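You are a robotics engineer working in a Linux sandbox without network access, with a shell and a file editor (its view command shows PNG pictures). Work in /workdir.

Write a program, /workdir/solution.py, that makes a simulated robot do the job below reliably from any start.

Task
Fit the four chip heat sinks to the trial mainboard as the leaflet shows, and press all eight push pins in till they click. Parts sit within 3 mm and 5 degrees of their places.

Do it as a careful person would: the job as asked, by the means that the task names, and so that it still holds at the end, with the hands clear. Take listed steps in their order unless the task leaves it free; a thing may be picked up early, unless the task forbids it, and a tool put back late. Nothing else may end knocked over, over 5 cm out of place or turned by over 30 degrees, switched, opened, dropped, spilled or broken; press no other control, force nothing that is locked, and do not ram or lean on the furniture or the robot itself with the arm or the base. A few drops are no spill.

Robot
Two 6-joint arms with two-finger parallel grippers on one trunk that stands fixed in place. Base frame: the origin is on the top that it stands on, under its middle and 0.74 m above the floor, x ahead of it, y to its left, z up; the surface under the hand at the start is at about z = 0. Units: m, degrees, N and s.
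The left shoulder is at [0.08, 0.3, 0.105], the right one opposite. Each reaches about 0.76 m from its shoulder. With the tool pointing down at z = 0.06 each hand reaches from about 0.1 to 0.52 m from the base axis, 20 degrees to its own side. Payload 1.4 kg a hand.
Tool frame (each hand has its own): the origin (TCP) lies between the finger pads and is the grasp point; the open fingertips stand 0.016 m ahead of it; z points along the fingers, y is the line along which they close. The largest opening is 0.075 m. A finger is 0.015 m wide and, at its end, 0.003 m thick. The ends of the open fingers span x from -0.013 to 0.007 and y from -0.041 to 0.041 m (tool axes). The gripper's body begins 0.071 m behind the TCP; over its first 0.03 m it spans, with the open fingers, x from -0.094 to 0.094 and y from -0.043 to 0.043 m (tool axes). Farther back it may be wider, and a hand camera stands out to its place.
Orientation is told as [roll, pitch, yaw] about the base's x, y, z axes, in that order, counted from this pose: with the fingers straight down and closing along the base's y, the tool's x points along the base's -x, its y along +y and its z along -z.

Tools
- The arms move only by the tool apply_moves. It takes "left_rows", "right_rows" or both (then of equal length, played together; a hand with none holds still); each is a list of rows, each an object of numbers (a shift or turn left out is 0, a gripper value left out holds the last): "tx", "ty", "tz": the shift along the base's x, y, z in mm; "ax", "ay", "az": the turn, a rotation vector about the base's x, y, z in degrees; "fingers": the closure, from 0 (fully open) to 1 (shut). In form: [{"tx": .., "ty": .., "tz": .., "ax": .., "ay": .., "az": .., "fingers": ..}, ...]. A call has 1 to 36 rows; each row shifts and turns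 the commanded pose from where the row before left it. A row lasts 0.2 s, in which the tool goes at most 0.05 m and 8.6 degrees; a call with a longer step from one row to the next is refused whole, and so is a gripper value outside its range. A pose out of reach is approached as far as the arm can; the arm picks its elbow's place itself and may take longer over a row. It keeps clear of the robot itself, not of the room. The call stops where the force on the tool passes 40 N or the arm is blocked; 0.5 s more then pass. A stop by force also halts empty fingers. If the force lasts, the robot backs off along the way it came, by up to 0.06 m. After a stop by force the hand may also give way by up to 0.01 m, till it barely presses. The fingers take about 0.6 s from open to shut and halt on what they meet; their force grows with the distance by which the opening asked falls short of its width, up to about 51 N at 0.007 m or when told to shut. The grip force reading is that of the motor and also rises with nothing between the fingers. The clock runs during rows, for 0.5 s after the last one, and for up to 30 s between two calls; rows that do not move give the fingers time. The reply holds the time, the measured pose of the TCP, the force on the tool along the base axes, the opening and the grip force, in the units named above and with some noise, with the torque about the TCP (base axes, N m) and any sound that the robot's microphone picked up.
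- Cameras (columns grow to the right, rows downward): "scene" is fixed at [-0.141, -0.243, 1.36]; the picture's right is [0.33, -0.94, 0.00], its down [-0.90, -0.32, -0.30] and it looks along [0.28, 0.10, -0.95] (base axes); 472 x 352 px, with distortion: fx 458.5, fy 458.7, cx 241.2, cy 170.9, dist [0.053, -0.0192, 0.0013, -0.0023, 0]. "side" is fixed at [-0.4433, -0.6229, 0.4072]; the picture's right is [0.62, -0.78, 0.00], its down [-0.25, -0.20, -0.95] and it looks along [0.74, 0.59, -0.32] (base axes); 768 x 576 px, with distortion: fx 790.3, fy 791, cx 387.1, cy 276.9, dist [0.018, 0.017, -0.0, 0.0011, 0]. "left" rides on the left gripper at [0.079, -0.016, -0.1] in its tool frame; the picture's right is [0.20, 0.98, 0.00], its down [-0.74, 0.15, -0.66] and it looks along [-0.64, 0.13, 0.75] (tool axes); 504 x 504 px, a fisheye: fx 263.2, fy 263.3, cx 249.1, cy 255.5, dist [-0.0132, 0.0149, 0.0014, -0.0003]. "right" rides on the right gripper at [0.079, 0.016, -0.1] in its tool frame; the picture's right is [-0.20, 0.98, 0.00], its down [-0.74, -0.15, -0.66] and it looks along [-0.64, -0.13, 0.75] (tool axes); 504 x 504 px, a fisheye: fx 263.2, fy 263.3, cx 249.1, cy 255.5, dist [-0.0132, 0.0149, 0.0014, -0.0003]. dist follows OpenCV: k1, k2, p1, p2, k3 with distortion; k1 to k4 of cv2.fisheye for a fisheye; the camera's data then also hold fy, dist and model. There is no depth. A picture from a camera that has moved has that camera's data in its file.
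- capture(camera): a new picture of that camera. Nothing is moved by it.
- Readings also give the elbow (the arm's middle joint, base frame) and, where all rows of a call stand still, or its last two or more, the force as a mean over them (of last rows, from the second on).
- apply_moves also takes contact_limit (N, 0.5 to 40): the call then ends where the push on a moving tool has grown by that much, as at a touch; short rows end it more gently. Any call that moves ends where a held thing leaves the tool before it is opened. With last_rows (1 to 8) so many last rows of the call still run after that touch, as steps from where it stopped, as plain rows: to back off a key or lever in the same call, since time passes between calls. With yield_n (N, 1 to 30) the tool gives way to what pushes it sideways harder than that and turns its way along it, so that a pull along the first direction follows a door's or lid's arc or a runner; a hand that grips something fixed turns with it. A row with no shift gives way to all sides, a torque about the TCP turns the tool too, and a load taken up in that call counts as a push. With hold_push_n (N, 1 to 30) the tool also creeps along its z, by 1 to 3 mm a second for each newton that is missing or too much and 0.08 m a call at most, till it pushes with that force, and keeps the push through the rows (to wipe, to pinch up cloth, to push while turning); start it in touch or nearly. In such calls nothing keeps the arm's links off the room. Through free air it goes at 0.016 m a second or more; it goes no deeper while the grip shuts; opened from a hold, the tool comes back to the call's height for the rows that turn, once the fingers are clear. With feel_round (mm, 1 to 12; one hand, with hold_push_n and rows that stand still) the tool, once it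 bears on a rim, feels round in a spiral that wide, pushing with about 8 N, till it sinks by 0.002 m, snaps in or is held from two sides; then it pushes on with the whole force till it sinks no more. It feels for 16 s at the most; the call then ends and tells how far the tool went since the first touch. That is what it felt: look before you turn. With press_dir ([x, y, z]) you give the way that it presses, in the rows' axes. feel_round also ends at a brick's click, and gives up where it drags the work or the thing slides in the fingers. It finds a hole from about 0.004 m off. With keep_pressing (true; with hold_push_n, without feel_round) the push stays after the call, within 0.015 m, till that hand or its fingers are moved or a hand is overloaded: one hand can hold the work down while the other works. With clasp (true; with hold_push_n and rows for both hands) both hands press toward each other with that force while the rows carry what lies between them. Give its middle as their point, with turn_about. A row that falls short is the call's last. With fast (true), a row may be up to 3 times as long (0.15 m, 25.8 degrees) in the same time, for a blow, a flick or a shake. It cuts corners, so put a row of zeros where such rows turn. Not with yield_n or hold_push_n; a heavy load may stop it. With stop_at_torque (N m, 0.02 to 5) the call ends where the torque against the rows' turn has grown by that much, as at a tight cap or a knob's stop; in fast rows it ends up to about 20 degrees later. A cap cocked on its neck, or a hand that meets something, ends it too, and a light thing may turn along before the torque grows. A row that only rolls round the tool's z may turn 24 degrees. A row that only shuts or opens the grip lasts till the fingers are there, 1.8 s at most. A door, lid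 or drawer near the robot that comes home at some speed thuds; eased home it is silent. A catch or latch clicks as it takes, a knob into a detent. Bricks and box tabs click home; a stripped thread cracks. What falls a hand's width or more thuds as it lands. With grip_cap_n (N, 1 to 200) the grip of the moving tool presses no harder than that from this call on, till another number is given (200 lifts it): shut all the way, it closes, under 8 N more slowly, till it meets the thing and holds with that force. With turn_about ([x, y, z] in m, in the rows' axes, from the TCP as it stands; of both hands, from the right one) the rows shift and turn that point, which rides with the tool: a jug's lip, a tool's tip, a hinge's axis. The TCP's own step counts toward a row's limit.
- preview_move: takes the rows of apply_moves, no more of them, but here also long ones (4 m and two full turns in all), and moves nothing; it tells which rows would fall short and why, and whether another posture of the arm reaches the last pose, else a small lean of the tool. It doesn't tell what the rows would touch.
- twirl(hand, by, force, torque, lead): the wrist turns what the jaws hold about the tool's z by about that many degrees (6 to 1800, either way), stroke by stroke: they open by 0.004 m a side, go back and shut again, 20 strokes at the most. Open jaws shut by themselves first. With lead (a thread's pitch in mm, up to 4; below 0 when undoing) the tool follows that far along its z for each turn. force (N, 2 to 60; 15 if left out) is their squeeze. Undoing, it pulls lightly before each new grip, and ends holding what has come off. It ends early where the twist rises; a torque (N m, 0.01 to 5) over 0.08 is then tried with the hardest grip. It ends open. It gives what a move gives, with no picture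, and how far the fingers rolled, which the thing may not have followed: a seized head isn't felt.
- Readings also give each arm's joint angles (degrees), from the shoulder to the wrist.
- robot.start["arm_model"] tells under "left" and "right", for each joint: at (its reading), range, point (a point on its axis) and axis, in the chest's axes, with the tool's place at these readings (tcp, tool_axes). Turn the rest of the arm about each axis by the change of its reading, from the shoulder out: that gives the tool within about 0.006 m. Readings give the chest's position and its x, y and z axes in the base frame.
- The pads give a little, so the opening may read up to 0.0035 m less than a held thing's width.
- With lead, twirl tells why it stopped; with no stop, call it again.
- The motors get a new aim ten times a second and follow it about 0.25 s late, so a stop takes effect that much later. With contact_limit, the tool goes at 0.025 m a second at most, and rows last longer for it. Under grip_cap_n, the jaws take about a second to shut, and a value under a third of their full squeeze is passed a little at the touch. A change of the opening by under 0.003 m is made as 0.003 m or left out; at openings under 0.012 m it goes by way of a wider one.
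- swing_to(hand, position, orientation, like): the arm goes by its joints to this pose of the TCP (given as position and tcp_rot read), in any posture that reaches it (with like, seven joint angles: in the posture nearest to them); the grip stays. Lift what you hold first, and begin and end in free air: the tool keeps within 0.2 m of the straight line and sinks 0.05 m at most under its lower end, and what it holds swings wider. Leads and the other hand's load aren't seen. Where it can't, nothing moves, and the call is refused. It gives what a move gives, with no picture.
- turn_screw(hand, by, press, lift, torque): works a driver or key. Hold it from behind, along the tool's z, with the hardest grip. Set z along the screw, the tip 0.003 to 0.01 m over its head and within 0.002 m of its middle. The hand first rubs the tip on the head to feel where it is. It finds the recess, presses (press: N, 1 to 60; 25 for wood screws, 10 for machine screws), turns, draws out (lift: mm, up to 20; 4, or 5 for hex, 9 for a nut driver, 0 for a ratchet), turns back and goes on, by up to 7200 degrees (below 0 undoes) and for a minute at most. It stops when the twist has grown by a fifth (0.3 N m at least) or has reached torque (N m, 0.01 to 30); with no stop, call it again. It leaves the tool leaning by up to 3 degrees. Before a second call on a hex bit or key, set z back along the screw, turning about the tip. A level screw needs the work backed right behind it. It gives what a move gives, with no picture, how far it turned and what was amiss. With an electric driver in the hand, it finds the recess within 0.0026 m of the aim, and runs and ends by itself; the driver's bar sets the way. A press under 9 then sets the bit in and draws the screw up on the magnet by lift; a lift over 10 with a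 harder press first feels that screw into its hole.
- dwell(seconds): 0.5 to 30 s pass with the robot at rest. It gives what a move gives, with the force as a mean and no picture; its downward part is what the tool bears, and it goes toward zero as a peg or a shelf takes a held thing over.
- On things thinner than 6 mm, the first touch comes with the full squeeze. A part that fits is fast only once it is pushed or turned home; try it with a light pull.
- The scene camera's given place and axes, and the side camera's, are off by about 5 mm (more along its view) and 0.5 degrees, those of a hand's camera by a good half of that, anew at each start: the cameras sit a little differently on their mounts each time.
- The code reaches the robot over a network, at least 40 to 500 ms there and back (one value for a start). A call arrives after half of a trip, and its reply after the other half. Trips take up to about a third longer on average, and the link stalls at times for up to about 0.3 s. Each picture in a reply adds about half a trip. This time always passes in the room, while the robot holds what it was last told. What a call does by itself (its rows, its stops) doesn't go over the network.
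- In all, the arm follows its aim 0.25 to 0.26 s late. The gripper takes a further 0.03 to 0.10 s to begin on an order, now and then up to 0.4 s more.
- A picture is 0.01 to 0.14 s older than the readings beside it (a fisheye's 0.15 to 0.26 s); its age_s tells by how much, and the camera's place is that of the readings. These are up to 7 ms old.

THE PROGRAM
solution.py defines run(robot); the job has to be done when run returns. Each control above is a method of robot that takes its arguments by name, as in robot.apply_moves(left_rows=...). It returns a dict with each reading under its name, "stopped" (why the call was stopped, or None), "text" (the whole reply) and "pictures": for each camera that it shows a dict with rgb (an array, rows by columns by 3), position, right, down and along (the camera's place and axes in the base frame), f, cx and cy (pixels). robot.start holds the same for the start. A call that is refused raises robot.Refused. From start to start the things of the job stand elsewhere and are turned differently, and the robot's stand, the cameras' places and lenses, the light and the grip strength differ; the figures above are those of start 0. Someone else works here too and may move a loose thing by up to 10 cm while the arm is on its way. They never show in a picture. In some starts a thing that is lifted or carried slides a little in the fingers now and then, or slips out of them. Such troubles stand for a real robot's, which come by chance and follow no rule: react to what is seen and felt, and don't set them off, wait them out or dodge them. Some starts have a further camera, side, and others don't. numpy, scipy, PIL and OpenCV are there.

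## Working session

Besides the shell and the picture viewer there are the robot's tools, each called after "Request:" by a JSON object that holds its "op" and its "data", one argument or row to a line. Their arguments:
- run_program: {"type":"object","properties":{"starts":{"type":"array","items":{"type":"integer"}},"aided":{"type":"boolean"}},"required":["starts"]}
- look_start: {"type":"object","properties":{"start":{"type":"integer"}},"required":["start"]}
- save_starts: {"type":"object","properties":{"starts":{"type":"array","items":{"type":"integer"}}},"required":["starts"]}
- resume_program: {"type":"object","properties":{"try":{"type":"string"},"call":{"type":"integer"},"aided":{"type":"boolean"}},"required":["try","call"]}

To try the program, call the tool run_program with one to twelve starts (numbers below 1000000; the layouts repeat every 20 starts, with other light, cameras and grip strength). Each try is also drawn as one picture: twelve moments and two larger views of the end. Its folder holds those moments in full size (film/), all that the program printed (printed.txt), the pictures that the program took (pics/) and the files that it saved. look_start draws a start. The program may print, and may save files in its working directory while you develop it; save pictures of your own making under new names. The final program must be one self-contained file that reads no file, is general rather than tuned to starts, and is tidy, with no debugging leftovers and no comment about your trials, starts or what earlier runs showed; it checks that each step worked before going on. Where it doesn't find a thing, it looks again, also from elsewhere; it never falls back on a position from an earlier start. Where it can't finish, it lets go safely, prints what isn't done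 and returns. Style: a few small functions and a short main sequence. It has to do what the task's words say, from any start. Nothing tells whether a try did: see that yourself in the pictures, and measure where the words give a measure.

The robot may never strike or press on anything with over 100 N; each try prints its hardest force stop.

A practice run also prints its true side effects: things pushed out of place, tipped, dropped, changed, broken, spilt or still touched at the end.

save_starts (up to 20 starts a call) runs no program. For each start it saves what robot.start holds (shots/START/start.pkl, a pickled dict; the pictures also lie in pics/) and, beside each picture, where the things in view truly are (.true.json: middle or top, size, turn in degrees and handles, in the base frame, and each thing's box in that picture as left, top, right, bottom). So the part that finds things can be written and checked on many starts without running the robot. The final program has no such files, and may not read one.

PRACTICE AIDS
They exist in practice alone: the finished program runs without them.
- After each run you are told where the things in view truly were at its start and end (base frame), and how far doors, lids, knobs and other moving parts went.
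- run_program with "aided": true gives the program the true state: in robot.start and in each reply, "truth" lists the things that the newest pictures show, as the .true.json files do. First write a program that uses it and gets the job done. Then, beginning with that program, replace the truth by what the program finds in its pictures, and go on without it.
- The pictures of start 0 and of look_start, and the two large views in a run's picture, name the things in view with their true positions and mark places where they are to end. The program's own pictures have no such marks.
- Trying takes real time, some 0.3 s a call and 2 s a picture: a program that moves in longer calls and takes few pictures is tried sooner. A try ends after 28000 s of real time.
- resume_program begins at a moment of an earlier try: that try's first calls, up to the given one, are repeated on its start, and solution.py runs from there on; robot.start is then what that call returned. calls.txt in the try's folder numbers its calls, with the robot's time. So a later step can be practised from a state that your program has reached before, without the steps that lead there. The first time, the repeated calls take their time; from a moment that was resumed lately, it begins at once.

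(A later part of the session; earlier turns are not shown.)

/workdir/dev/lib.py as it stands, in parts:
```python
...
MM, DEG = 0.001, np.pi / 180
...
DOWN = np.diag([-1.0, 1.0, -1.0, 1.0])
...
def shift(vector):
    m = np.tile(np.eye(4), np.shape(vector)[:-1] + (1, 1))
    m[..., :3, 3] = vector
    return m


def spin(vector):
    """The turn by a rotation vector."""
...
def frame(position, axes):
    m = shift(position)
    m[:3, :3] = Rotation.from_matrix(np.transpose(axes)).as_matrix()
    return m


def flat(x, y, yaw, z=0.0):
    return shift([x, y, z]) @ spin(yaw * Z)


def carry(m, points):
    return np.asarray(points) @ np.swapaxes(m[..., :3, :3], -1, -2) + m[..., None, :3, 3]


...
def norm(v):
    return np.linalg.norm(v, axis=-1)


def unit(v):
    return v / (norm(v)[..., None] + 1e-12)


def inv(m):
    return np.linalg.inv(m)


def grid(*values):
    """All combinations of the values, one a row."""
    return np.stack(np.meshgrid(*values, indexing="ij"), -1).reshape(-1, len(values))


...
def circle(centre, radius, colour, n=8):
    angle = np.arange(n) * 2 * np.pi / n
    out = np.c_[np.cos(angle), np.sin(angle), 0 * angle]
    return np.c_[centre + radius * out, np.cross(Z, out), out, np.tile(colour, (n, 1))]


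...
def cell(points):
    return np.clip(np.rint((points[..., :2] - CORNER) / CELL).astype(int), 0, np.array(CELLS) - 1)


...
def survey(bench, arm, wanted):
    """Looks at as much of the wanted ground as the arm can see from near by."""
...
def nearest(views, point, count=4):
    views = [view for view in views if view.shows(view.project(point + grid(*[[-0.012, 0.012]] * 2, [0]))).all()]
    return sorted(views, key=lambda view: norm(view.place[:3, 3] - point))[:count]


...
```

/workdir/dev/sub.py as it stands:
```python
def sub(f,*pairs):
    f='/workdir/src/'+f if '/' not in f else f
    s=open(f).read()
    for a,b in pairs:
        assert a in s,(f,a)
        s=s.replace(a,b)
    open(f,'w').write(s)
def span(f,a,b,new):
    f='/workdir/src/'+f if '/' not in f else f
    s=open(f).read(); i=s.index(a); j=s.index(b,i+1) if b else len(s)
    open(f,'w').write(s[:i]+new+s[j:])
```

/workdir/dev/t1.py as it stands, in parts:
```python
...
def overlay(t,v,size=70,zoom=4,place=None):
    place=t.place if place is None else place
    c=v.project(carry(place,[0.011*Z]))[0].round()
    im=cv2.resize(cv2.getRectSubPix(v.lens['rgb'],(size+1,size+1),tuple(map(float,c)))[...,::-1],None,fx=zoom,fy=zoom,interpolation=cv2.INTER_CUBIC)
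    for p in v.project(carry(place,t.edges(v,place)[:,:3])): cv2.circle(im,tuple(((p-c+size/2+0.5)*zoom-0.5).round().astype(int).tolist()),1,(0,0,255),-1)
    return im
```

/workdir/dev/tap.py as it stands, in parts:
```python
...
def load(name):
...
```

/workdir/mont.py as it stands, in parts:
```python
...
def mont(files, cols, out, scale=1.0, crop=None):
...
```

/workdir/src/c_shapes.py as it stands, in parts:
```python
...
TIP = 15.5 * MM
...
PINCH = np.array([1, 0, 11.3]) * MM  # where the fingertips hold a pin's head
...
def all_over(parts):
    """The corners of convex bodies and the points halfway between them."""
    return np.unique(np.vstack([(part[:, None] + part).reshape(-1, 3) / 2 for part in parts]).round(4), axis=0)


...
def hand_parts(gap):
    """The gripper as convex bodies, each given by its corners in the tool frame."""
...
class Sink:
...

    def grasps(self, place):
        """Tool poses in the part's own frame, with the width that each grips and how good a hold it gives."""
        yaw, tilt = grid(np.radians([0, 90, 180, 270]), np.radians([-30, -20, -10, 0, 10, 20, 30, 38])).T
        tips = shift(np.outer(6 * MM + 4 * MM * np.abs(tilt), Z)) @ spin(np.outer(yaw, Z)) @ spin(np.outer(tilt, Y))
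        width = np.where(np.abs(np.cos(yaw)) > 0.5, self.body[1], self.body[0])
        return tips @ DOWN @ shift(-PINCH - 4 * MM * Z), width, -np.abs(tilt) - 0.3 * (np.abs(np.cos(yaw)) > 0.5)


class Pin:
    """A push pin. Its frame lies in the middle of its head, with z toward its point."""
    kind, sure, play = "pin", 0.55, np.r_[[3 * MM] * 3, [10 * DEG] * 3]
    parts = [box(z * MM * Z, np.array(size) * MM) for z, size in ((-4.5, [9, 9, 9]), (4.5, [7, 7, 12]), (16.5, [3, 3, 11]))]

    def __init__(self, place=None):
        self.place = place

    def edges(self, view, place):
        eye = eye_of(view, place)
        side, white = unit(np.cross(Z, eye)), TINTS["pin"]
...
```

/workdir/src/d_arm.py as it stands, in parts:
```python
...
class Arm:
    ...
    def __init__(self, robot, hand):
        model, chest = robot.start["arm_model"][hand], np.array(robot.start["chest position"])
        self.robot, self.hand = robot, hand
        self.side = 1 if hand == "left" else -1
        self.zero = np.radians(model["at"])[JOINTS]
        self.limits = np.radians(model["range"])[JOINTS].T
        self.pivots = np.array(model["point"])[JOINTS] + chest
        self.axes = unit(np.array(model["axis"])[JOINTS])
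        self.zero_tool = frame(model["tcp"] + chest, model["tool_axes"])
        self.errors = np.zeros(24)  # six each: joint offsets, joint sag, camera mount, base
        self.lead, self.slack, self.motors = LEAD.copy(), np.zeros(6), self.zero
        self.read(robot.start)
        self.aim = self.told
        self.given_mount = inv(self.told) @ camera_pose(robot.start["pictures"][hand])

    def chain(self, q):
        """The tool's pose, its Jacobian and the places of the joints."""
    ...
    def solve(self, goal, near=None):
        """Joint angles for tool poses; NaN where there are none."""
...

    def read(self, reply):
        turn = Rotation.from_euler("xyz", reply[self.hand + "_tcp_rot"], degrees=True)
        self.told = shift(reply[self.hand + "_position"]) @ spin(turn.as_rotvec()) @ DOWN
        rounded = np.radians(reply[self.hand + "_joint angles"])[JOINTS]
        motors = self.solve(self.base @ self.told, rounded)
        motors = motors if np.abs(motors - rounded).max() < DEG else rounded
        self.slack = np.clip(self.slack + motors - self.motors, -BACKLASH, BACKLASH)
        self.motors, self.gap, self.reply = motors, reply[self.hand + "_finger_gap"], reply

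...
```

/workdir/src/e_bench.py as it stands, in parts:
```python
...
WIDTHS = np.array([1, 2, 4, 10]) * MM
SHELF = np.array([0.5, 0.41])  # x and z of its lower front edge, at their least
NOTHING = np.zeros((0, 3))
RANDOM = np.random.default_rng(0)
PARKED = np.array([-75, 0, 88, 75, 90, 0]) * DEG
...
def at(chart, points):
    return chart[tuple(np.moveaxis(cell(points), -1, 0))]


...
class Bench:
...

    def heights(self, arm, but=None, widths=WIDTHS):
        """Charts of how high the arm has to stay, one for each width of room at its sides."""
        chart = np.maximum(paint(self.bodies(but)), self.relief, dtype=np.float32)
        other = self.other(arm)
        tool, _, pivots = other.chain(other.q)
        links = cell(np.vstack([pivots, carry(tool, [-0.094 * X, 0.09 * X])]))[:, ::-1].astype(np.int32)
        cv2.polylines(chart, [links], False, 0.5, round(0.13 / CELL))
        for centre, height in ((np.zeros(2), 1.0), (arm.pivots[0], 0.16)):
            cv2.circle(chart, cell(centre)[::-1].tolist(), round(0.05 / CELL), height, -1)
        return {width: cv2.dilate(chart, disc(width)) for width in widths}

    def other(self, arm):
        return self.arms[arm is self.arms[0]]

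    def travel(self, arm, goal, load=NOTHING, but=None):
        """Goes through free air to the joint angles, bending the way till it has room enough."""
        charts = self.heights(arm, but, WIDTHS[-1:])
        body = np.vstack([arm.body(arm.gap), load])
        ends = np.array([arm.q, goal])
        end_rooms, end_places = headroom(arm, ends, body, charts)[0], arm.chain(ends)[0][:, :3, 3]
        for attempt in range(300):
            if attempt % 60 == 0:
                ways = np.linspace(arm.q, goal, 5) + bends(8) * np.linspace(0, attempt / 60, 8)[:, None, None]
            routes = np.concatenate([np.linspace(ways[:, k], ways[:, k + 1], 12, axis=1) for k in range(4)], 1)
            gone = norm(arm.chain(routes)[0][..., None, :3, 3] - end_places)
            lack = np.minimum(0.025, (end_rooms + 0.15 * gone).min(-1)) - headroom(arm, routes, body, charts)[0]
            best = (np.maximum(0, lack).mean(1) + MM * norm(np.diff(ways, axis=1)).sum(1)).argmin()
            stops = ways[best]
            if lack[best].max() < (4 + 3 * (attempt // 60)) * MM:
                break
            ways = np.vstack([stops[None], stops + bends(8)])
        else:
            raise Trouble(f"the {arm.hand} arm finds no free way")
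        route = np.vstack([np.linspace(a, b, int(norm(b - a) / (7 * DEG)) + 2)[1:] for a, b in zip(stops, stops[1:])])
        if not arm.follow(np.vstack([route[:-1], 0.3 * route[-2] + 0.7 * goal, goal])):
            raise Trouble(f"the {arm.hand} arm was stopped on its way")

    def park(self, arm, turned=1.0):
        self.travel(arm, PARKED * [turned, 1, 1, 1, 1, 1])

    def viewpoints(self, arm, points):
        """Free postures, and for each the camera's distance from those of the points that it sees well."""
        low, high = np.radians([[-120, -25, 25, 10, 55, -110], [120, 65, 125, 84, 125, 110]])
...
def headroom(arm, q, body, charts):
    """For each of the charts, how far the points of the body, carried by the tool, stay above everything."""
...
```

```bash
cd /workdir && cat src/f_calibrate.py src/g_find.py src/h_handle.py
```

```text
# ---------------------------------------------------------------- calibration

ERROR_SPREAD = np.r_[np.radians([0.5, 0.7, 1, 3, 3, 3, 1e-3, 0.02, 0.05, 0.07, 0.15, 1e-3]),
                     [2.5 * MM] * 3, [0.3 * DEG] * 3, [6 * MM, 6 * MM, 4 * MM], [0.4 * DEG, 0.8 * DEG, 1e-4]]


def find_board(view):
    """The board's rough pose: a green oblong of its size, with the yellow connector on its near side."""
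    rgb, distance = from_above(view, BOARD_TOP)
    labels, count = ndimage.label(~opened(~is_green(rgb) | (distance > 2), 6 * MM))
    for label in range(1, count + 1):
        cells = np.argwhere(labels == label)
        middle, size, angle = cv2.minAreaRect(cells.astype(np.float32))
        if np.abs(np.sort(size) * CELL - BOARD_SIZE).max() < 0.025:
            yaw = (angle + 90 * (size[0] > size[1])) * DEG
            places = [flat(*(CORNER + CELL * np.array(middle)), yaw + flip) for flip in (0, np.pi)]
            connector = grid(np.arange(-85, -69), np.arange(25, 75), [0]) * MM
            return max(places, key=lambda m: (at(rgb, carry(m, connector)) @ [1, 0, -1]).mean())
    return None


def sighting(view, seen, covariance, noise):
    return view, seen, inv(np.linalg.cholesky(4 * covariance + np.diag(np.repeat(noise, 3) ** 2)))


def adjust(bench, mounts):
    """Finds the arms' errors and the board's pose that best explain all sightings of board and fingers."""
    def misses(x):
        bench.board, rows = flat(*x[48:]), [(x[48:50] - bench.rough_board[:2, 3]) / (5 * MM)]
        for arm, errors in zip(bench.arms, x[:48].reshape(2, -1)):
            arm.errors = errors
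            rows.append(errors / ERROR_SPREAD)
            pairs = [(inv(arm.mount), s) for s in mounts if s[0].arm is arm]
            pairs += [(inv(camera_of(s[0])) @ bench.board, s) for s in bench.sightings if s[0].arm is arm]
            rows += [weight @ between(np.eye(4), expected @ inv(seen)) for expected, (_, seen, weight) in pairs]
        return np.concatenate(rows)

    x = np.r_[bench.arms[0].errors, bench.arms[1].errors, bench.board[:2, 3], between(np.eye(4), bench.board)[5]]
    for _ in range(3):
        r, j = linearise(misses, x)
        weighted = j.T / (1 + (r / 3) ** 2)
        x = x - np.linalg.solve(weighted @ j + np.eye(len(x)), weighted @ r)
    return misses(x)


def camera_of(view):
    arm = view.arm
    return arm.chain(view.motors - view.slack + arm.bend(view.motors))[0] @ arm.mount


def board_views(bench, arm, count):
    """Looks at the board from postures that differ as much as they can."""
    corners = carry(bench.board, grid([-0.06, 0, 0.06], [-0.09, 0, 0.09], [CHIP_TOP]))
    q, distance = bench.viewpoints(arm, corners)
    q = q[np.argsort(-(distance ** -1.0).sum(1))[:10 * count]]
    chosen = [q[0]]
    while len(chosen) < count:
        chosen.append(q[norm((q[:, None] - chosen) * [2, 2, 2, 1, 1, 0.7]).min(1).argmax()])
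    views = []
    for k, posture in enumerate(in_turn(arm.q, chosen)):
        arm.grip((0.075, 0.015)[k % 2])
        bench.travel(arm, posture)
        views.append(arm.look())
    bench.park(arm)
    return views


def calibrate(bench):
    """Learns from views of the fingers and the board where the hands and the board truly are."""
    mounts, views = [], []
    for arm in bench.arms:
        own = board_views(bench, arm, 10)
        for view in own:
            view.place = arm.mount
        seen, share, covariance = fit_camera(own, finger_edges, np.eye(4), (2.5 * MM, 0.3 * DEG), (14, 8, 4, 2, 2))
        print("fingers", share)
        mounts.append(sighting(own[0], seen, covariance, (0.15 * MM, 0.05 * DEG)))
        adjust(bench, mounts)
        for view in own:
            hide_fingers(view)
        for view in own + own:
            if not any(view is s[0] for s in bench.sightings):
                view.place = camera_of(view)
                seen, share, covariance = fit_camera([view], board_edges, bench.board, (10 * MM, 3 * DEG), (30, 20, 10, 5, 3, 2))
                if share > 0.5:
                    bench.sightings.append(sighting(view, seen, covariance, (0.3 * MM, 0.07 * DEG)))
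                    r = adjust(bench, mounts)
        print("rms", r.std())
        views += own
    for view in views:
        view.place = camera_of(view)
    return views


def survey(bench, arm, wanted):
    """Looks at as much of the wanted ground as the arm can see from near by."""
    q, distance = bench.viewpoints(arm, wanted)
    worth, chosen = np.clip(0.25 / distance, 0.6, 1) ** 2 * (distance < 0.36), []
    best = np.zeros(len(wanted))
    while True:
        gain = np.maximum(worth - best, 0).sum(1)
        if gain.max() < (3 if chosen else 0.1):
            break
        chosen.append(q[gain.argmax()])
        best = np.maximum(best, worth[gain.argmax()])
    views = []
    arm.grip(0.015)
    for posture in in_turn(arm.q, chosen):
        bench.travel(arm, posture)
        views.append(hide_fingers(arm.look()))
    return views


# ---------------------------------------------------------------- finding the parts

def likeness(kind, rgb, shown):
    """How much each cell looks like the middle of a sink of that kind, or like a pin's head."""
    r, g, b = np.moveaxis(rgb, -1, 0)
    if kind == "pin":
        white = np.log(np.minimum(r, b) + 20)
        return (blurred(white, 1.25) - blurred(white, 3.5)) * (depth_in(shown) > 4 * CELL)
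    light = np.median(b[shown])
    mask = shown & {"black": np.maximum(r, b) < 0.4 * light, "gold": r > 1.6 * b, "blue": b > 1.65 * g,
                    "silver": (np.ptp([r, g, b], axis=0) < 0.2 * b) & (b > 0.3 * light)}[kind]
    return blurred(mask, 6) - blurred(mask, 18)


def spots(bench, views, kinds):
    """For each kind, the places on the table or board that are worth a closer look, the best first."""
    floor = blurred(np.minimum(paint(carry(bench.board, board_parts())), BOARD_TOP), 3)
    sums, weights, half = dict.fromkeys(kinds, 0), 1e-9, np.s_[::2, ::2]
    for view in views:
        rgb, distance = (chart[half] for chart in from_above(view, floor + 6 * MM))
        weight = np.maximum(0, 0.42 - distance) ** 3
        sums = {kind: sums[kind] + weight * likeness(kind, rgb, distance < 1) for kind in kinds}
        weights = weights + weight
    ground, found = GROUND[half] + floor[half][..., None] * Z, {}
    for kind in kinds:
        chart = (sums[kind] / weights * (bench.relief[half] < 0.094)).astype(np.float32)
        peaks = (chart > 0.06) & (chart == cv2.dilate(chart, np.ones((7, 7))))
        found[kind] = ground[peaks][np.argsort(-chart[peaks])]
    return found


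def nearest(views, point, count=4):
    views = [view for view in views if view.shows(view.project(point + grid(*[[-0.012, 0.012]] * 2, [0]))).all()]
    return sorted(views, key=lambda view: norm(view.place[:3, 3] - point))[:count]


def contrast(thing, views, places):
    """How well the part's marks stand out in the views, for each of the places."""
    scores = []
    for group in thing.marks():
        steps = []
        for view in views:
            on, off = (view.project(carry(places, points)) for points in group)
            a, b = view.sample(on), view.sample(off)
            steps.append(np.tanh(3 * (a - b) @ TINTS[thing.kind] / ((a + b).mean(-1) / 2 + 20)) * (view.shows(on) & view.shows(off)))
        scores.append(np.maximum(np.mean(steps, (0, 2)), 0))
    return np.sqrt(scores[0] * scores[1])


def nudged(place, x):
    """The pose shifted, and turned about its own origin, by x along the base's axes."""
    return shift(place[..., :3, 3]) @ twist(x) @ shift(-place[..., :3, 3]) @ place


def refine(thing, views, spread, reaches=(4, 3, 2, 2)):
    """Fits the part to the views, starting from its place; gives the share of its edges that were found."""
    start = thing.place
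    x, share, _ = fit(views, thing.edges, lambda x: nudged(start, x), spread, reaches)
    thing.place = nudged(start, x)
    return share


def search(thing, views, places, play):
    """Puts the part at the best of the places, after trying more of them round the better ones."""
    for size in (0.5, 0.2):
        best = places[np.argsort(-contrast(thing, views, places))[:20]]
        places = np.vstack([best, nudged(best.repeat(30, 0), RANDOM.normal(0, size * play, (30 * len(best), 6)))])
    scores = contrast(thing, views, places)
    thing.place = places[scores.argmax()]
    return scores.max()


def examine(kind, views, spot):
    """The best fit of a part of that kind near the spot; its merit tells how sure that is."""
    thing, views = Pin() if kind == "pin" else Sink(kind), nearest(views, spot)
    thing.merit = 0
    if views and search(thing, views, thing.guesses(spot), thing.play) > 0.8 * thing.sure:
        refine(thing, views, thing.play)
        place, merits = thing.place, []
        for view in views[:3]:
            merits.append(refine(thing, [view], thing.play / 4, (3, 2)) * contrast(thing, [view], thing.place[None])[0])
            thing.place = place
        thing.merit = np.mean(sorted(merits)[-2:])
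    return thing


def find_things(bench, views):
    """Adds what the views show of the parts that are still missing."""
    for kind, places in spots(bench, views, bench.missing()).items():
        found = [examine(kind, views, spot) for spot in places[:90 if kind == "pin" else 12]]
        for thing in sorted(found, key=lambda thing: -thing.merit):
            apart = all(norm((thing.place - other.place)[:2, 3]) > 7 * MM for other in bench.things)
            if thing.merit > thing.sure and apart and kind in bench.missing():
                bench.things.append(thing)
    bench.draw_relief()


# ---------------------------------------------------------------- handling

def levelled(thing):
    """The part's pose as it rests: a sink flat, a pin with its x upward, and both on the table if near it."""
    position, axis = thing.place[:3, 3], thing.place[:3, 2]
    if thing.kind != "pin":
        return flat(*position[:2], np.arctan2(thing.place[1, 0], thing.place[0, 0]), position[2])
    side = unit(np.cross(axis, Z))
    return frame(position, [np.cross(side, axis), side, axis])


def spot_again(thing, view, scale=1.0):
    """Fits a part near where it is thought to be; tells whether it is there."""
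    play = thing.play * scale
    search(thing, [view], nudged(thing.place, RANDOM.normal(0, play * [1, 1, 0.2, 0.3, 0.3, 0.5], (1500, 6))), play * [1, 1, 0.2, 0.3, 0.3, 1])
    merit = refine(thing, [view], play * [1, 1, 0.6, 0.2, 0.2, 1]) * contrast(thing, [view], thing.place[None])[0]
    return merit
```

```bash
cd /workdir && cat dev/stage1.py dev/exp.py dev/tap.py dev/show.py dev/t1.py solution.py build.sh dev/sub.py
```

```text
import sys; sys.path.insert(0,'/workdir/dev')
from lib import *; from tap import *
def run(robot):
    robot=Tap(robot); b=Bench(robot); scenes=[View(robot.start['pictures']['scene'])]
    for a in b.arms: b.park(a,0.3)
    scenes.append(b.overview())
    for a in b.arms: b.park(a)
    scenes.append(b.overview()); b.board=b.rough_board=find_board(scenes[-1])
    b.draw_relief()
    cal=calibrate(b)
    for v in cal: b.note_ground(v)
    b.draw_relief()
    sv=[]
    for a in b.arms:
        w=grid(np.arange(0.04,0.6,0.03),np.arange(-0.66,0.67,0.03),[0])
        w=w[(w[:,1]*a.side>-0.02)&(at(b.relief,w)<0.09)&(norm(w[:,:2]-a.pivots[0,:2])>0.09)]
        sv+=survey(b,a,w); b.park(a)
    for v in sv: b.note_ground(v)
    b.draw_relief(); find_things(b,cal+sv)
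    print(len(sv),'views',robot.n,'calls',round(time.time()-robot.t0),'s cpu',round(time.process_time()),b.missing(),np.array([t.merit for t in b.things]))
    dump('survey.pkl',b,scenes=scenes,cal=cal,sv=sv,truth=robot.truth)
import sys; sys.path+=['/workdir/dev','/workdir']
from lib import *; from tap import *
def resume(robot,f):
    robot=Tap(robot); d=load(f); b=d['bench']; b.robot=robot
    for a in b.arms: a.robot=robot
    return robot,b,d
def tr(robot,name,near):
    c=[x for x in robot.last if name in x['name']]
    if not c: return None
    x=min(c,key=lambda x:norm(np.array(x['centre'])-near)); return x['centre'],x['yaw'],x['tilt']
import pickle, time, numpy as np
np.set_printoptions(precision=2,suppress=True,linewidth=170)
class Tap:
    """Wraps the robot; keeps the truth and counts calls."""
    def __init__(s,robot):
        s.robot=robot; s.start=robot.start; s.Refused=robot.Refused; s.n=0; s.truth=[]; s.log=open('tap.txt','w'); s.t0=time.time()
        s.note(robot.start)
    def note(s,r):
        t=r.get('truth')
        if t is not None:
            s.last=t['things'] if isinstance(t,dict) else t; s.truth.append((s.n,s.last))
    def __getattr__(s,name):
        def call(**k):
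            r=getattr(s.robot,name)(**k); s.n+=1; s.note(r)
            extra=[l for l in r.get('text','').split('\n') if l and not any(l.startswith(a) for a in ('left_','right_','chest','clock')) and 'joints allow' not in l]
            h='left' if 'left_rows' in k else 'right'
            print(s.n,name,{a:(len(b) if a.endswith('rows') and isinstance(b,list) else b) for a,b in k.items()},r.get('stopped'),r.get(h+'_position'),r.get(h+'_force'),r.get(h+'_finger_gap'),r.get(h+'_grasp_force'),extra if name!='capture' else '',file=s.log,flush=True)
            return r
        return call
def dump(name,bench,**more):
    for k in more.values():
        if isinstance(k,list):
            for v in k:
                if hasattr(v,'open'): v.open=np.packbits(v.open,axis=1)
    keep=[bench.robot]+[a.robot for a in bench.arms]
    bench.robot=None
    for a in bench.arms: a.robot=None
    vs=[v for k in more.values() if isinstance(k,list) for v in k if hasattr(v,'rgb')]; rg=[v.rgb for v in vs]
    for v in vs: v.rgb=None
    for v,_,_ in bench.sightings: v.rgb=v.rgb
    pickle.dump(dict(bench=bench,**more),open(name,'wb'))
    for v,r in zip(vs,rg): v.rgb=r; v.open=np.unpackbits(v.open,axis=1,count=r.shape[1])
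    bench.robot=keep[0]
    for a in bench.arms: a.robot=keep[0]
def load(name):
    import cv2
    d=pickle.load(open(name,'rb'))
    for k in d.values():
        if isinstance(k,list):
            for v in k:
                if hasattr(v,'rgb'): v.rgb=cv2.GaussianBlur(v.lens['rgb'].astype(np.float32),(0,0),0.6); v.open=np.unpackbits(v.open,axis=1,count=v.rgb.shape[1])
    return d
import sys,glob; sys.path+=['/workdir']
from mont import mont
d=sys.argv[1]; fs=sorted(glob.glob(d+'/pics/*_left.png')+glob.glob(d+'/pics/*_right.png')); n=int(sys.argv[2]) if len(sys.argv)>2 else 12
crop=tuple(map(int,sys.argv[3].split(','))) if len(sys.argv)>3 else (160,110,340,270)
mont(fs[-n:],4 if n<=12 else 6,'/workdir/tmp/a.png',(340 if n<=12 else 230)/(crop[2]-crop[0]),crop)
import sys; sys.path+=['/workdir/dev','/workdir']
from lib import *; from tap import *; from mont import mont; import json,glob
def pic(f):
    p=json.load(open(f[:-4]+'.json')); p['rgb']=cv2.imread(f)[...,::-1].copy(); return p
class R: pass
def showmap(b,arm=None):
    h=b.relief if arm is None else b.heights(arm)[WIDTHS[0]]
    im=cv2.applyColorMap((np.sqrt(np.clip(h/0.3,0,1))*255).astype(np.uint8),cv2.COLORMAP_JET)
    return im[::-1,::-1].copy()
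def overlay(t,v,size=70,zoom=4,place=None):
    place=t.place if place is None else place
    c=v.project(carry(place,[0.011*Z]))[0].round()
    im=cv2.resize(cv2.getRectSubPix(v.lens['rgb'],(size+1,size+1),tuple(map(float,c)))[...,::-1],None,fx=zoom,fy=zoom,interpolation=cv2.INTER_CUBIC)
    for p in v.project(carry(place,t.edges(v,place)[:,:3])): cv2.circle(im,tuple(((p-c+size/2+0.5)*zoom-0.5).round().astype(int).tolist()),1,(0,0,255),-1)
    return im
import sys; sys.path.insert(0,'/workdir/dev')
from exp import *
def run(robot):
    robot,b,d=resume(robot,'/workdir/runs/022_start0/s1.pkl'); a,h=b.arms[1],b.arms[0]; V=[]
    T=a.tool
    peg=lambda phi,out=0: T@shift(PINCH+0.024*np.array([np.sin(phi),0,np.cos(phi)])+a.side*-out*Y)@frame([0,0,0],[-Z,np.cross(a.side*Y,-Z),a.side*Y])@shift(-0.010*Z)
    def show():
        V.append(h.look()); a.read(h.reply); c=tr(robot,'pin',a.tool[:3,3]); print((inv(a.tool)@np.r_[c[0],1])[:3]*1000,c[2],a.gap,a.reply['right_grasp_force'],end=' | ')
    h.glide(peg(120*DEG,0.03)); show(); a.grip(0,2); show(); print()
    for p in (100,85,70,55,40,25,10):
        h.glide(peg((p+30)*DEG,0.03),rest=0); h.glide(peg((p+30)*DEG),rest=0)
        h.follow(h.solve(np.array([peg(x*DEG) for x in np.linspace(p+30,p,6)[1:]]),h.q)); lag=(inv(T)@h.tool@shift(0.01*Z))[:3,3]-PINCH
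        h.glide(peg((p+25)*DEG),rest=0); h.glide(peg((p+25)*DEG,0.03)); show(); print(p,np.arctan2(lag[0],lag[2])/DEG,lag*1000)
    dump('s2.pkl',b,V=V)
#!/bin/bash
cd /workdir && cat src/[a-y]_*.py > dev/lib.py
def sub(f,*pairs):
    f='/workdir/src/'+f if '/' not in f else f
    s=open(f).read()
    for a,b in pairs:
        assert a in s,(f,a)
        s=s.replace(a,b)
    open(f,'w').write(s)
def span(f,a,b,new):
    f='/workdir/src/'+f if '/' not in f else f
    s=open(f).read(); i=s.index(a); j=s.index(b,i+1) if b else len(s)
    open(f,'w').write(s[:i]+new+s[j:])
```

View /workdir/start0/pics/000_side.png

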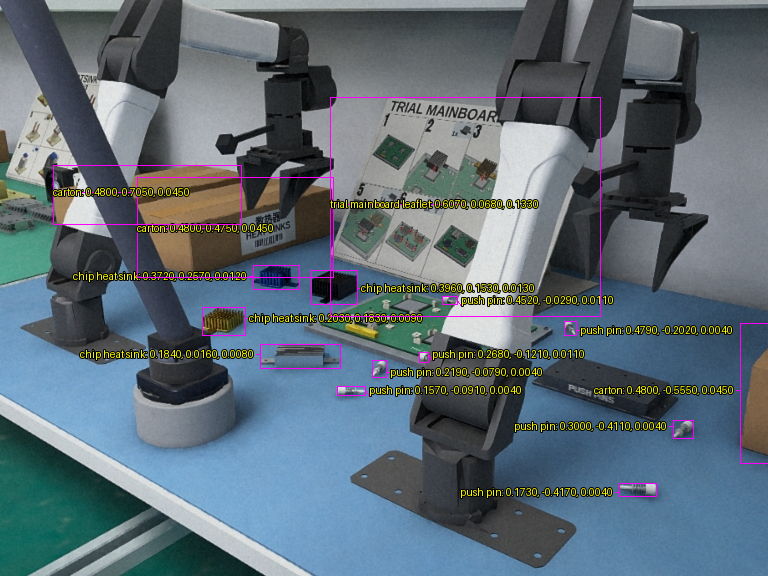

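```bash
cd /workdir && cat mont.py; ls runs | tail -8; tail -5 runs/023_start0/calls.txt; python -c "
import json
d=json.load(open('shots/0/pics/000_scene.true.json'))
for t in (d['things'] if isinstance(d,dict) else d): print(t)
" | cut -c1-260
```

```text
import cv2, numpy as np, sys, glob
def mont(files, cols, out, scale=1.0, crop=None):
    ims=[]
    for f in files:
        im=cv2.imread(f) if isinstance(f,str) else f
        if im is None: continue
        if crop: im=im[crop[1]:crop[3],crop[0]:crop[2]]
        if scale!=1: im=cv2.resize(im,None,fx=scale,fy=scale,interpolation=cv2.INTER_CUBIC)
        if isinstance(f,str):
            im=im.copy(); cv2.putText(im,'/'.join(f.split('/')[-3:])[-30:],(3,12),0,0.4,(0,0,255),1)
        ims.append(im)
    h=max(i.shape[0] for i in ims); w=max(i.shape[1] for i in ims)
    rows=(len(ims)+cols-1)//cols
    M=np.zeros((rows*h,cols*w,3),np.uint8)
    for k,i in enumerate(ims):
        M[k//cols*h:k//cols*h+i.shape[0],k%cols*w:k%cols*w+i.shape[1]]=i
    cv2.imwrite(out,M)
018_start0
018_start3
018_start7
019_start0
020_start0
021_start0
022_start0
023_start0
178 363.2 s apply_moves
179 365.3 s apply_moves
180 366.3 s apply_moves
181 368.2 s apply_moves
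182 368.4 s capture
{'name': 'chip heat sink', 'centre': [0.396, 0.153, 0.013], 'size': [0.088, 0.05, 0.026], 'yaw': 8.0, 'tilt': 0, 'foot_top_z': [0.0, 0.026], 'box': [172, 97, 191, 124]}
{'name': 'chip heat sink', 'centre': [0.203, 0.183, 0.009], 'size': [0.078, 0.04, 0.018], 'yaw': -162.0, 'tilt': 0, 'foot_top_z': [0.0, 0.018], 'box': [143, 149, 157, 173]}
{'name': 'chip heat sink', 'centre': [0.372, 0.257, 0.012], 'size': [0.074, 0.036, 0.024], 'yaw': -73.0, 'tilt': 0, 'foot_top_z': [0.0, 0.024], 'box': [138, 99, 161, 113]}
{'name': 'chip heat sink', 'centre': [0.184, 0.016, 0.008], 'size': [0.096, 0.034, 0.016], 'yaw': 129.0, 'tilt': 0, 'foot_top_z': [0.0, 0.016], 'box': [183, 173, 213, 191]}
{'name': 'push pin', 'centre': [0.3, -0.411, 0.004], 'size': [0.01, 0.01, 0.032], 'yaw': 80.0, 'tilt': 85, 'foot_top_z': [-0.003, 0.012], 'box': [338, 187, 345, 196]}
{'name': 'push pin', 'centre': [0.268, -0.121, 0.011], 'size': [0.01, 0.01, 0.032], 'yaw': -170.0, 'tilt': 85, 'foot_top_z': [0.004, 0.019], 'box': [244, 168, 253, 173]}
{'name': 'push pin', 'centre': [0.173, -0.417, 0.004], 'size': [0.01, 0.01, 0.032], 'yaw': 114.0, 'tilt': 85, 'foot_top_z': [-0.002, 0.011], 'box': [327, 229, 338, 233]}
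{'name': 'push pin', 'centre': [0.219, -0.079, 0.004], 'size': [0.01, 0.01, 0.032], 'yaw': -164.0, 'tilt': 85, 'foot_top_z': [-0.002, 0.011], 'box': [229, 177, 232, 187]}
{'name': 'push pin', 'centre': [0.452, -0.029, 0.011], 'size': [0.01, 0.01, 0.032], 'yaw': -84.0, 'tilt': 85, 'foot_top_z': [0.005, 0.018]}
{'name': 'push pin', 'centre': [0.479, -0.202, 0.004], 'size': [0.01, 0.01, 0.032], 'yaw': -40.0, 'tilt': 85, 'foot_top_z': [-0.004, 0.013]}
{'name': 'push pin', 'centre': [0.272, -0.221, 0.004], 'size': [0.01, 0.01, 0.032], 'yaw': -63.0, 'tilt': 85, 'foot_top_z': [-0.002, 0.011]}
{'name': 'push pin', 'centre': [0.157, -0.091, 0.004], 'size': [0.01, 0.01, 0.032], 'yaw': -47.0, 'tilt': 85, 'foot_top_z': [-0.002, 0.011], 'box': [222, 200, 232, 205]}
{'name': 'carton', 'centre': [0.48, 0.475, 0.045], 'size': [0.34, 0.18, 0.09], 'yaw': 0.0, 'tilt': 0, 'foot_top_z': [0.0, 0.09], 'box': [43, -5, 145, 111]}
{'name': 'carton', 'centre': [0.48, -0.555, 0.045], 'size': [0.34, 0.18, 0.09], 'yaw': 0.0, 'tilt': 0, 'foot_top_z': [0.0, 0.09], 'box': [359, 87, 452, 214]}
{'name': 'trial mainboard leaflet', 'centre': [0.607, 0.068, 0.133], 'size': [0.42, 0.193, 0.265], 'yaw': -95.0, 'tilt': 0, 'foot_top_z': [0.0, 0.265], 'box': [159, -12, 301, 111]}
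{'name': 'carton', 'centre': [0.48, 0.705, 0.045], 'size': [0.34, 0.18, 0.09], 'yaw': 0.0, 'tilt': 0, 'foot_top_z': [0.0, 0.09], 'box': [-8, -14, 83, 90]}
```

```bash
cd /workdir && ./build.sh && cat > tmp/v.py <<'E'
import sys; sys.path+=['/workdir/dev']
from t1 import *
d=load('runs/022_start0/s2.pkl'); print([(v.arm.hand) for v in d['V']])
d2=load('runs/023_start0/s2.pkl')
ims=[v.lens['rgb'][...,::-1].copy() for v in d['V'][-4:]]+[d2['V'][k].lens['rgb'][...,::-1].copy() for k in (0,-1)]
mont(ims,3,'tmp/a.png',1.0)
E
python tmp/v.py
```

```text
['right', 'left', 'right', 'left', 'right', 'left', 'right', 'left', 'right', 'left', 'right', 'left']
```

View /workdir/tmp/a.png

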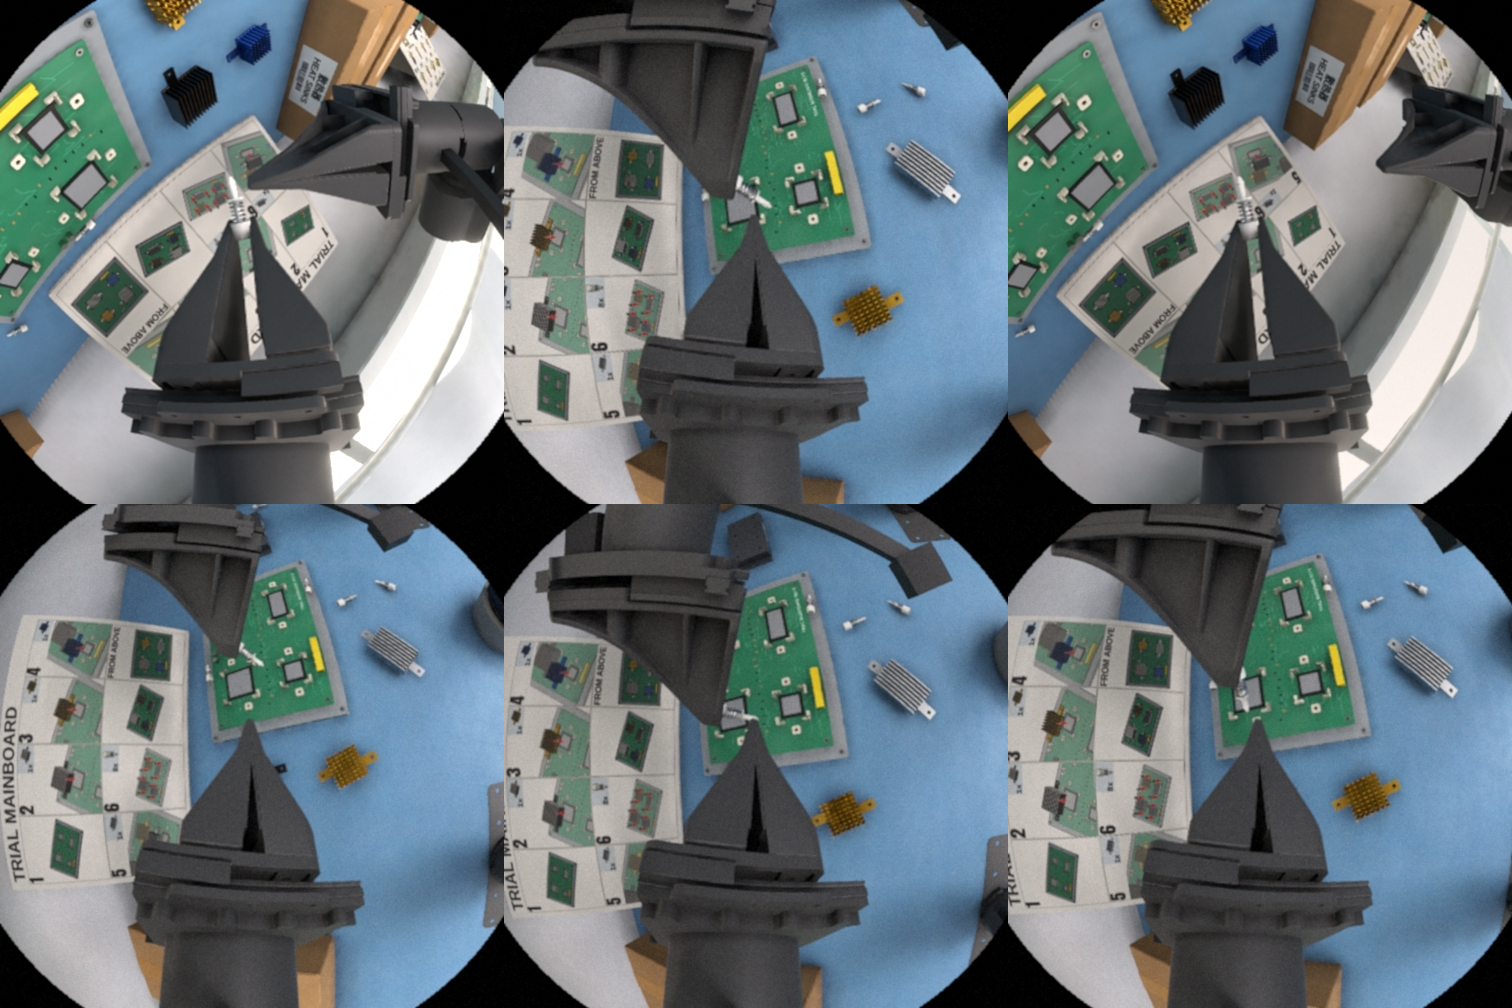

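```bash
cd /workdir && cat > tmp/e.py <<'E'
import sys; sys.path.insert(0,'dev')
from sub import *
span('c_shapes.py','    def grasps(self, place):\n        """Tool poses in the part\'s own frame, with the width that each grips and how good a hold it gives."""\n        yaw','\n\nclass Pin','''    def grasps(self):
        """Tool poses in the part's own frame, with the width that each grips and how good a hold it gives."""
        yaw, tilt = grid(np.radians([0, 90, 180, 270]), np.radians([-30, -20, -10, 0, 10, 20, 30, 38])).T
        tips = shift(np.outer(5 * MM + 4 * MM * np.abs(tilt), Z)) @ spin(np.outer(yaw, Z)) @ spin(np.outer(-tilt, Y))
        over_ears = np.abs(np.cos(yaw)) > 0.5
        return tips @ DOWN @ shift(-TIP * Z), self.body[1 * over_ears], -np.abs(tilt) - 0.3 * over_ears

    def rest(self):
        """The pose in which the part is taken: upright, and not under the table."""
        x, y, z = self.place[:3, 3]
        return flat(x, y, np.arctan2(self.place[1, 0], self.place[0, 0]), z * (z > 4 * MM))
''')
span('c_shapes.py','    def grasps(self, place):',None,'''    def grasps(self):
        """Tool poses in the part's own frame, with the width that each grips and how good a hold it gives."""
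        angle, roll, depth = grid(np.radians([-115, -100, -85, -70, -55, 45, 55, 70, 85, 100, 115]),
                                  np.radians([-36, -24, -12, 0, 12, 24, 36]), [0, MM, 2 * MM]).T
        poses = spin(np.outer(roll + np.pi * (angle < 0), Z)) @ spin(np.outer(-angle, Y)) @ shift(np.outer(depth, -Z) - PINCH)
        return poses, 0 * angle + 10 * MM, -np.abs(roll) - 0.7 * np.abs(np.abs(angle) - 80 * DEG) - 0.5 * depth / MM

    def rest(self):
        """The pose in which the part is taken: with its x upward, and not under the table."""
        axis = self.place[:3, 2]
        side = unit(np.cross(axis, Z))
        return frame(np.maximum(self.place[:3, 3], [-1, -1, 5.2 * MM]), [np.cross(side, axis), side, axis])
''')
sub('d_arm.py',("        self.errors = np.zeros(24)","        self.load = None\n        self.errors = np.zeros(24)"))
sub('e_bench.py',
('''    def heights(self, arm, but=None, widths=WIDTHS):
        """Charts of how high the arm has to stay, one for each width of room at its sides."""''','''    def heights(self, arm, but=None, widths=WIDTHS, other_q=PARKED):
        """Charts of how high the arm has to stay, one for each width of room at its sides."""'''),
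('''        other = self.other(arm)
        tool, _, pivots = other.chain(other.q)''','''        tool, _, pivots = self.other(arm).chain(other_q)'''),
('def travel(self, arm, goal, load=NOTHING, but=None):','def travel(self, arm, goal):'),
('''        charts = self.heights(arm, but, WIDTHS[-1:])
        body = np.vstack([arm.body(arm.gap), load])
''','''        charts = self.heights(arm, None, WIDTHS[-1:], self.other(arm).q)
        body = arm.laden()
'''),
('NOTHING = np.zeros((0, 3))\n',''),
('''    def park(self, arm, turned=1.0):
        self.travel(arm, PARKED * [turned, 1, 1, 1, 1, 1])
''','''    def park(self, arm, turned=1.0):
        goal = PARKED * [turned, 1, 1, 1, 1, 1]
        if np.abs(arm.q - goal).max() > 3 * DEG:
            self.travel(arm, goal)
'''))
sub('d_arm.py',('''    def read(self, reply):''','''    def laden(self):
        """The same for the gripper as it stands, with what it holds."""
        held = all_over(carry(self.load.held, self.load.parts)) if self.load else np.zeros((0, 3))
        return np.vstack([self.body(self.gap), held])

    def read(self, reply):'''))
E
python tmp/e.py
cat > src/h_handle.py <<'E'
# ---------------------------------------------------------------- planning grasps

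SPARE = 12 * MM  # how much wider than a part the fingers stand round it
NO = -99.0


def approach(arm, poses, body, charts, lift):
    """Postures at least that far above the tool poses, and marks for the room on the way straight down."""
    q = arm.solve(poses)
    room = headroom(arm, q, body, charts)
    above = arm.solve(shift(np.outer(np.clip(0.016 - room[-1], lift, 0.12), Z)) @ poses, np.nan_to_num(q))
    margin = np.minimum(arm.margin(q), arm.margin(above))
    marks = [1, 1, 0.7, 0.4] @ np.clip(1.5 + room / MM, 0, 1) + 6 * np.minimum(margin, 0.1) + np.minimum(0, room[0] / MM + 1.5)
    return above, np.where((room[0] > -5 * MM) & (headroom(arm, above, body, charts)[-1] > 0.01), marks, NO)


def holds(arm, thing, place, charts):
    """For each of the part's grasps at that place, the posture above it and a mark."""
    grasps, widths, marks = thing.grasps()
    above = np.zeros((len(grasps), 6))
    if norm(place[:3, 3] - arm.pivots[0]) > 0.7:
        return above, marks + NO
    points = carry(place, all_over(thing.parts))
    lift = max(0.03, (at(charts[WIDTHS[-1]], points) - points[:, 2]).max() + 0.014)
    for width in np.unique(widths):
        same, body = widths == width, np.vstack([arm.body(width + SPARE), all_over(hand_parts(width)[:2])])
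        above[same], room = approach(arm, place @ grasps[same], body, charts, lift)
        marks[same] += room
    return above, marks


class Planner:
    """Weighs ways to move one part."""

    def __init__(self, bench, thing):
        self.bench, self.thing, self.known = bench, thing, {}
        self.charts = {arm: bench.heights(arm, thing) for arm in bench.arms}

    def marks(self, arm, place):
        key = arm, place.tobytes()
        if key not in self.known:
            self.known[key] = holds(arm, self.thing, place, self.charts[arm])[1]
        return self.known[key]

    def move(self, start, goals):
        """The best mark, arm, grasp and goal for taking the part from the start to one of the goals."""
        best = (NO, None, None, None)
        for arm in self.bench.arms:
            for goal in goals if self.marks(arm, start).max() > NO / 2 else []:
                a, b = self.marks(arm, start), self.marks(arm, goal)
                marks = np.minimum(a, b) + 0.1 * np.abs(a - b) * (np.minimum(a, b) > NO / 2)
                best = max(best, (marks.max(), arm, marks.argmax(), goal), key=lambda way: way[0])
        return best
E
./build.sh
cat > dev/t8.py <<'E'
import sys; sys.path+=['/workdir/dev']
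from t1 import *
for f in sys.argv[1:]:
    d=load(f); b=d['bench']
    for a in b.arms: a.load=None
    print(f,b.board[:2,3],np.arctan2(b.board[1,0],b.board[0,0])/DEG)
    for t in b.things:
        t0=time.process_time(); p=Planner(b,t); r=t.rest()
        s=' '.join('%s %5.1f #%3d'%(a.hand[0],p.marks(a,r).max(),p.marks(a,r).argmax()) for a in b.arms)
        if t.kind!='pin':
            m=p.move(r,[b.board@t.seat,b.board@t.seat@spin(np.pi*Z)]); s+=' | %.1f %s %s'%(m[0],m[1] and m[1].hand,m[2])
        print(' ',t.kind,r[:3,3]*1000,s,'%.2fs'%(time.process_time()-t0))
E
python dev/t8.py runs/018_start0/survey.pkl runs/018_start7/survey.pkl
```

```text
runs/018_start0/survey.pkl [ 0.36 -0.05] -0.17380076450386647
  pin [ 263.23 -212.93    5.2 ] l   2.9 # 94 r   3.6 # 51 0.37s
  pin [ 307.12 -415.4     6.43] l -99.1 # 51 r   3.3 #219 0.15s
  pin [ 484.18 -196.07    5.2 ] l  -4.3 # 62 r   2.8 #220 0.21s
  pin [225.44 -76.78   7.24] l   3.6 # 51 r   3.6 #177 0.19s
  pin [145.6  -83.46   6.29] l   3.6 # 51 r   3.6 # 51 0.17s
  pin [447.77 -18.81  13.26] l   1.2 # 92 r   1.3 #200 0.20s
  pin [ 173.27 -428.71    7.19] l -99.1 # 51 r   3.6 #177 0.11s
  pin [ 265.97 -111.2    13.62] l   3.4 # 54 r   3.1 #178 0.18s
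  black [394.   151.52   0.  ] l   3.7 # 27 r   3.2 # 30 | 3.5 left 28 0.18s
  gold [260.3  154.72   0.  ] l   3.7 # 27 r   3.5 # 28 | 3.2 right 28 0.22s
  blue [369.02 256.52   0.  ] l   3.7 # 11 r -99.0 # 11 | 3.0 left 3 0.13s
  silver [180.65  15.51   0.  ] l   3.7 # 27 r   3.7 # 11 | 3.7 right 11 0.20s
runs/018_start7/survey.pkl [0.31 0.1 ] -0.09414510905855514
  pin [ 392.75 -130.87    6.47] l   3.4 #180 r   3.5 #198 0.20s
  pin [ 138.23 -239.03    6.94] l  -1.1 # 68 r   2.7 # 28 0.19s
  pin [134.54 -69.99   7.82] l   3.5 # 30 r   3.5 # 30 0.18s
  pin [ 106.4  -133.54    5.83] l   2.9 # 49 r   3.6 #177 0.18s
  pin [401.83  86.21  12.78] l -99.1 # 51 r -99.1 # 51 0.21s
  pin [ 362.7  -274.17    6.92] l  -1.9 #143 r   3.6 #156 0.18s
  pin [330.34 -48.73   5.2 ] l   2.3 #198 r   2.5 # 51 0.20s
  pin [181.28 158.95   5.53] l   3.6 # 51 r   3.5 #198 0.18s
  black [371.89 299.35   0.  ] l   3.7 # 11 r -99.0 # 11 | 3.7 left 11 0.12s
  gold [272.26 454.05   0.  ] l   3.7 # 27 r -99.0 # 11 | 3.3 left 27 0.11s
  blue [168.79 264.6    0.  ] l   2.9 # 24 r -99.0 # 11 | 2.2 left 24 0.12s
  silver [291.36 321.4    0.  ] l   3.7 # 11 r -99.0 # 11 | 3.7 left 27 0.16s
```

```bash
cd /workdir && wc -l src/*.py | tail -12 && cat > tmp/v.py <<'E'
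import sys; sys.path+=['/workdir/dev']
from t1 import *
ims=[]
for f,k in (('runs/018_start7/survey.pkl',4),('runs/018_start0/survey.pkl',5)):
    d=load(f); b=d['bench']; t=b.things[k]
    for a in b.arms: a.load=None
    vs=nearest(d['cal']+d['sv'],t.place[:3,3],3)
    ims+=[overlay(t,v,60,5) for v in vs]
    h=b.heights(b.arms[0],t)[WIDTHS[0]]; i,j=cell(t.place[:3,3]); c=h[i-30:i+31,j-30:j+31]
    im=cv2.resize(cv2.applyColorMap((np.clip(c/0.03,0,1)*255).astype(np.uint8),cv2.COLORMAP_JET),None,fx=5,fy=5,interpolation=0)
    for p in carry(t.place,np.outer(np.linspace(-4.5,27.5,9)*MM,Z)): cv2.circle(im,tuple(((cell(p)-[i-30,j-30])[::-1]*5+2).tolist()),2,(255,255,255),-1)
    ims.append(im[::-1,::-1].copy())
    print((inv(b.board)@t.place)[:3,3]*1000,(inv(b.board)@t.place)[:3,2])
    g=t.grasps()[0]
    for a in b.arms:
        q=a.solve(t.rest()@g); r=headroom(a,q,a.body(0.022),b.heights(a,t)); print(a.hand,(a.margin(q)>DEG).sum(),r[0].max()*1000,r[0].argmax())
mont(ims,4,'tmp/a.png')
E
python tmp/v.py
```

```text
   89 src/a_geometry.py
  122 src/b_pictures.py
  159 src/c_shapes.py
  176 src/d_arm.py
  192 src/e_bench.py
  113 src/f_calibrate.py
   97 src/g_find.py
   53 src/h_handle.py
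 1001 total
[ 92.52 -17.06  12.78] [ 0.03  1.   -0.05]
left 117 -5.548101981085289 173
right 42 -5.090925627920458 92
[90.72 32.37 13.26] [ 0.11 -0.99 -0.07]
left 39 -0.4637207831193306 92
right 84 0.4039536907840535 179
```

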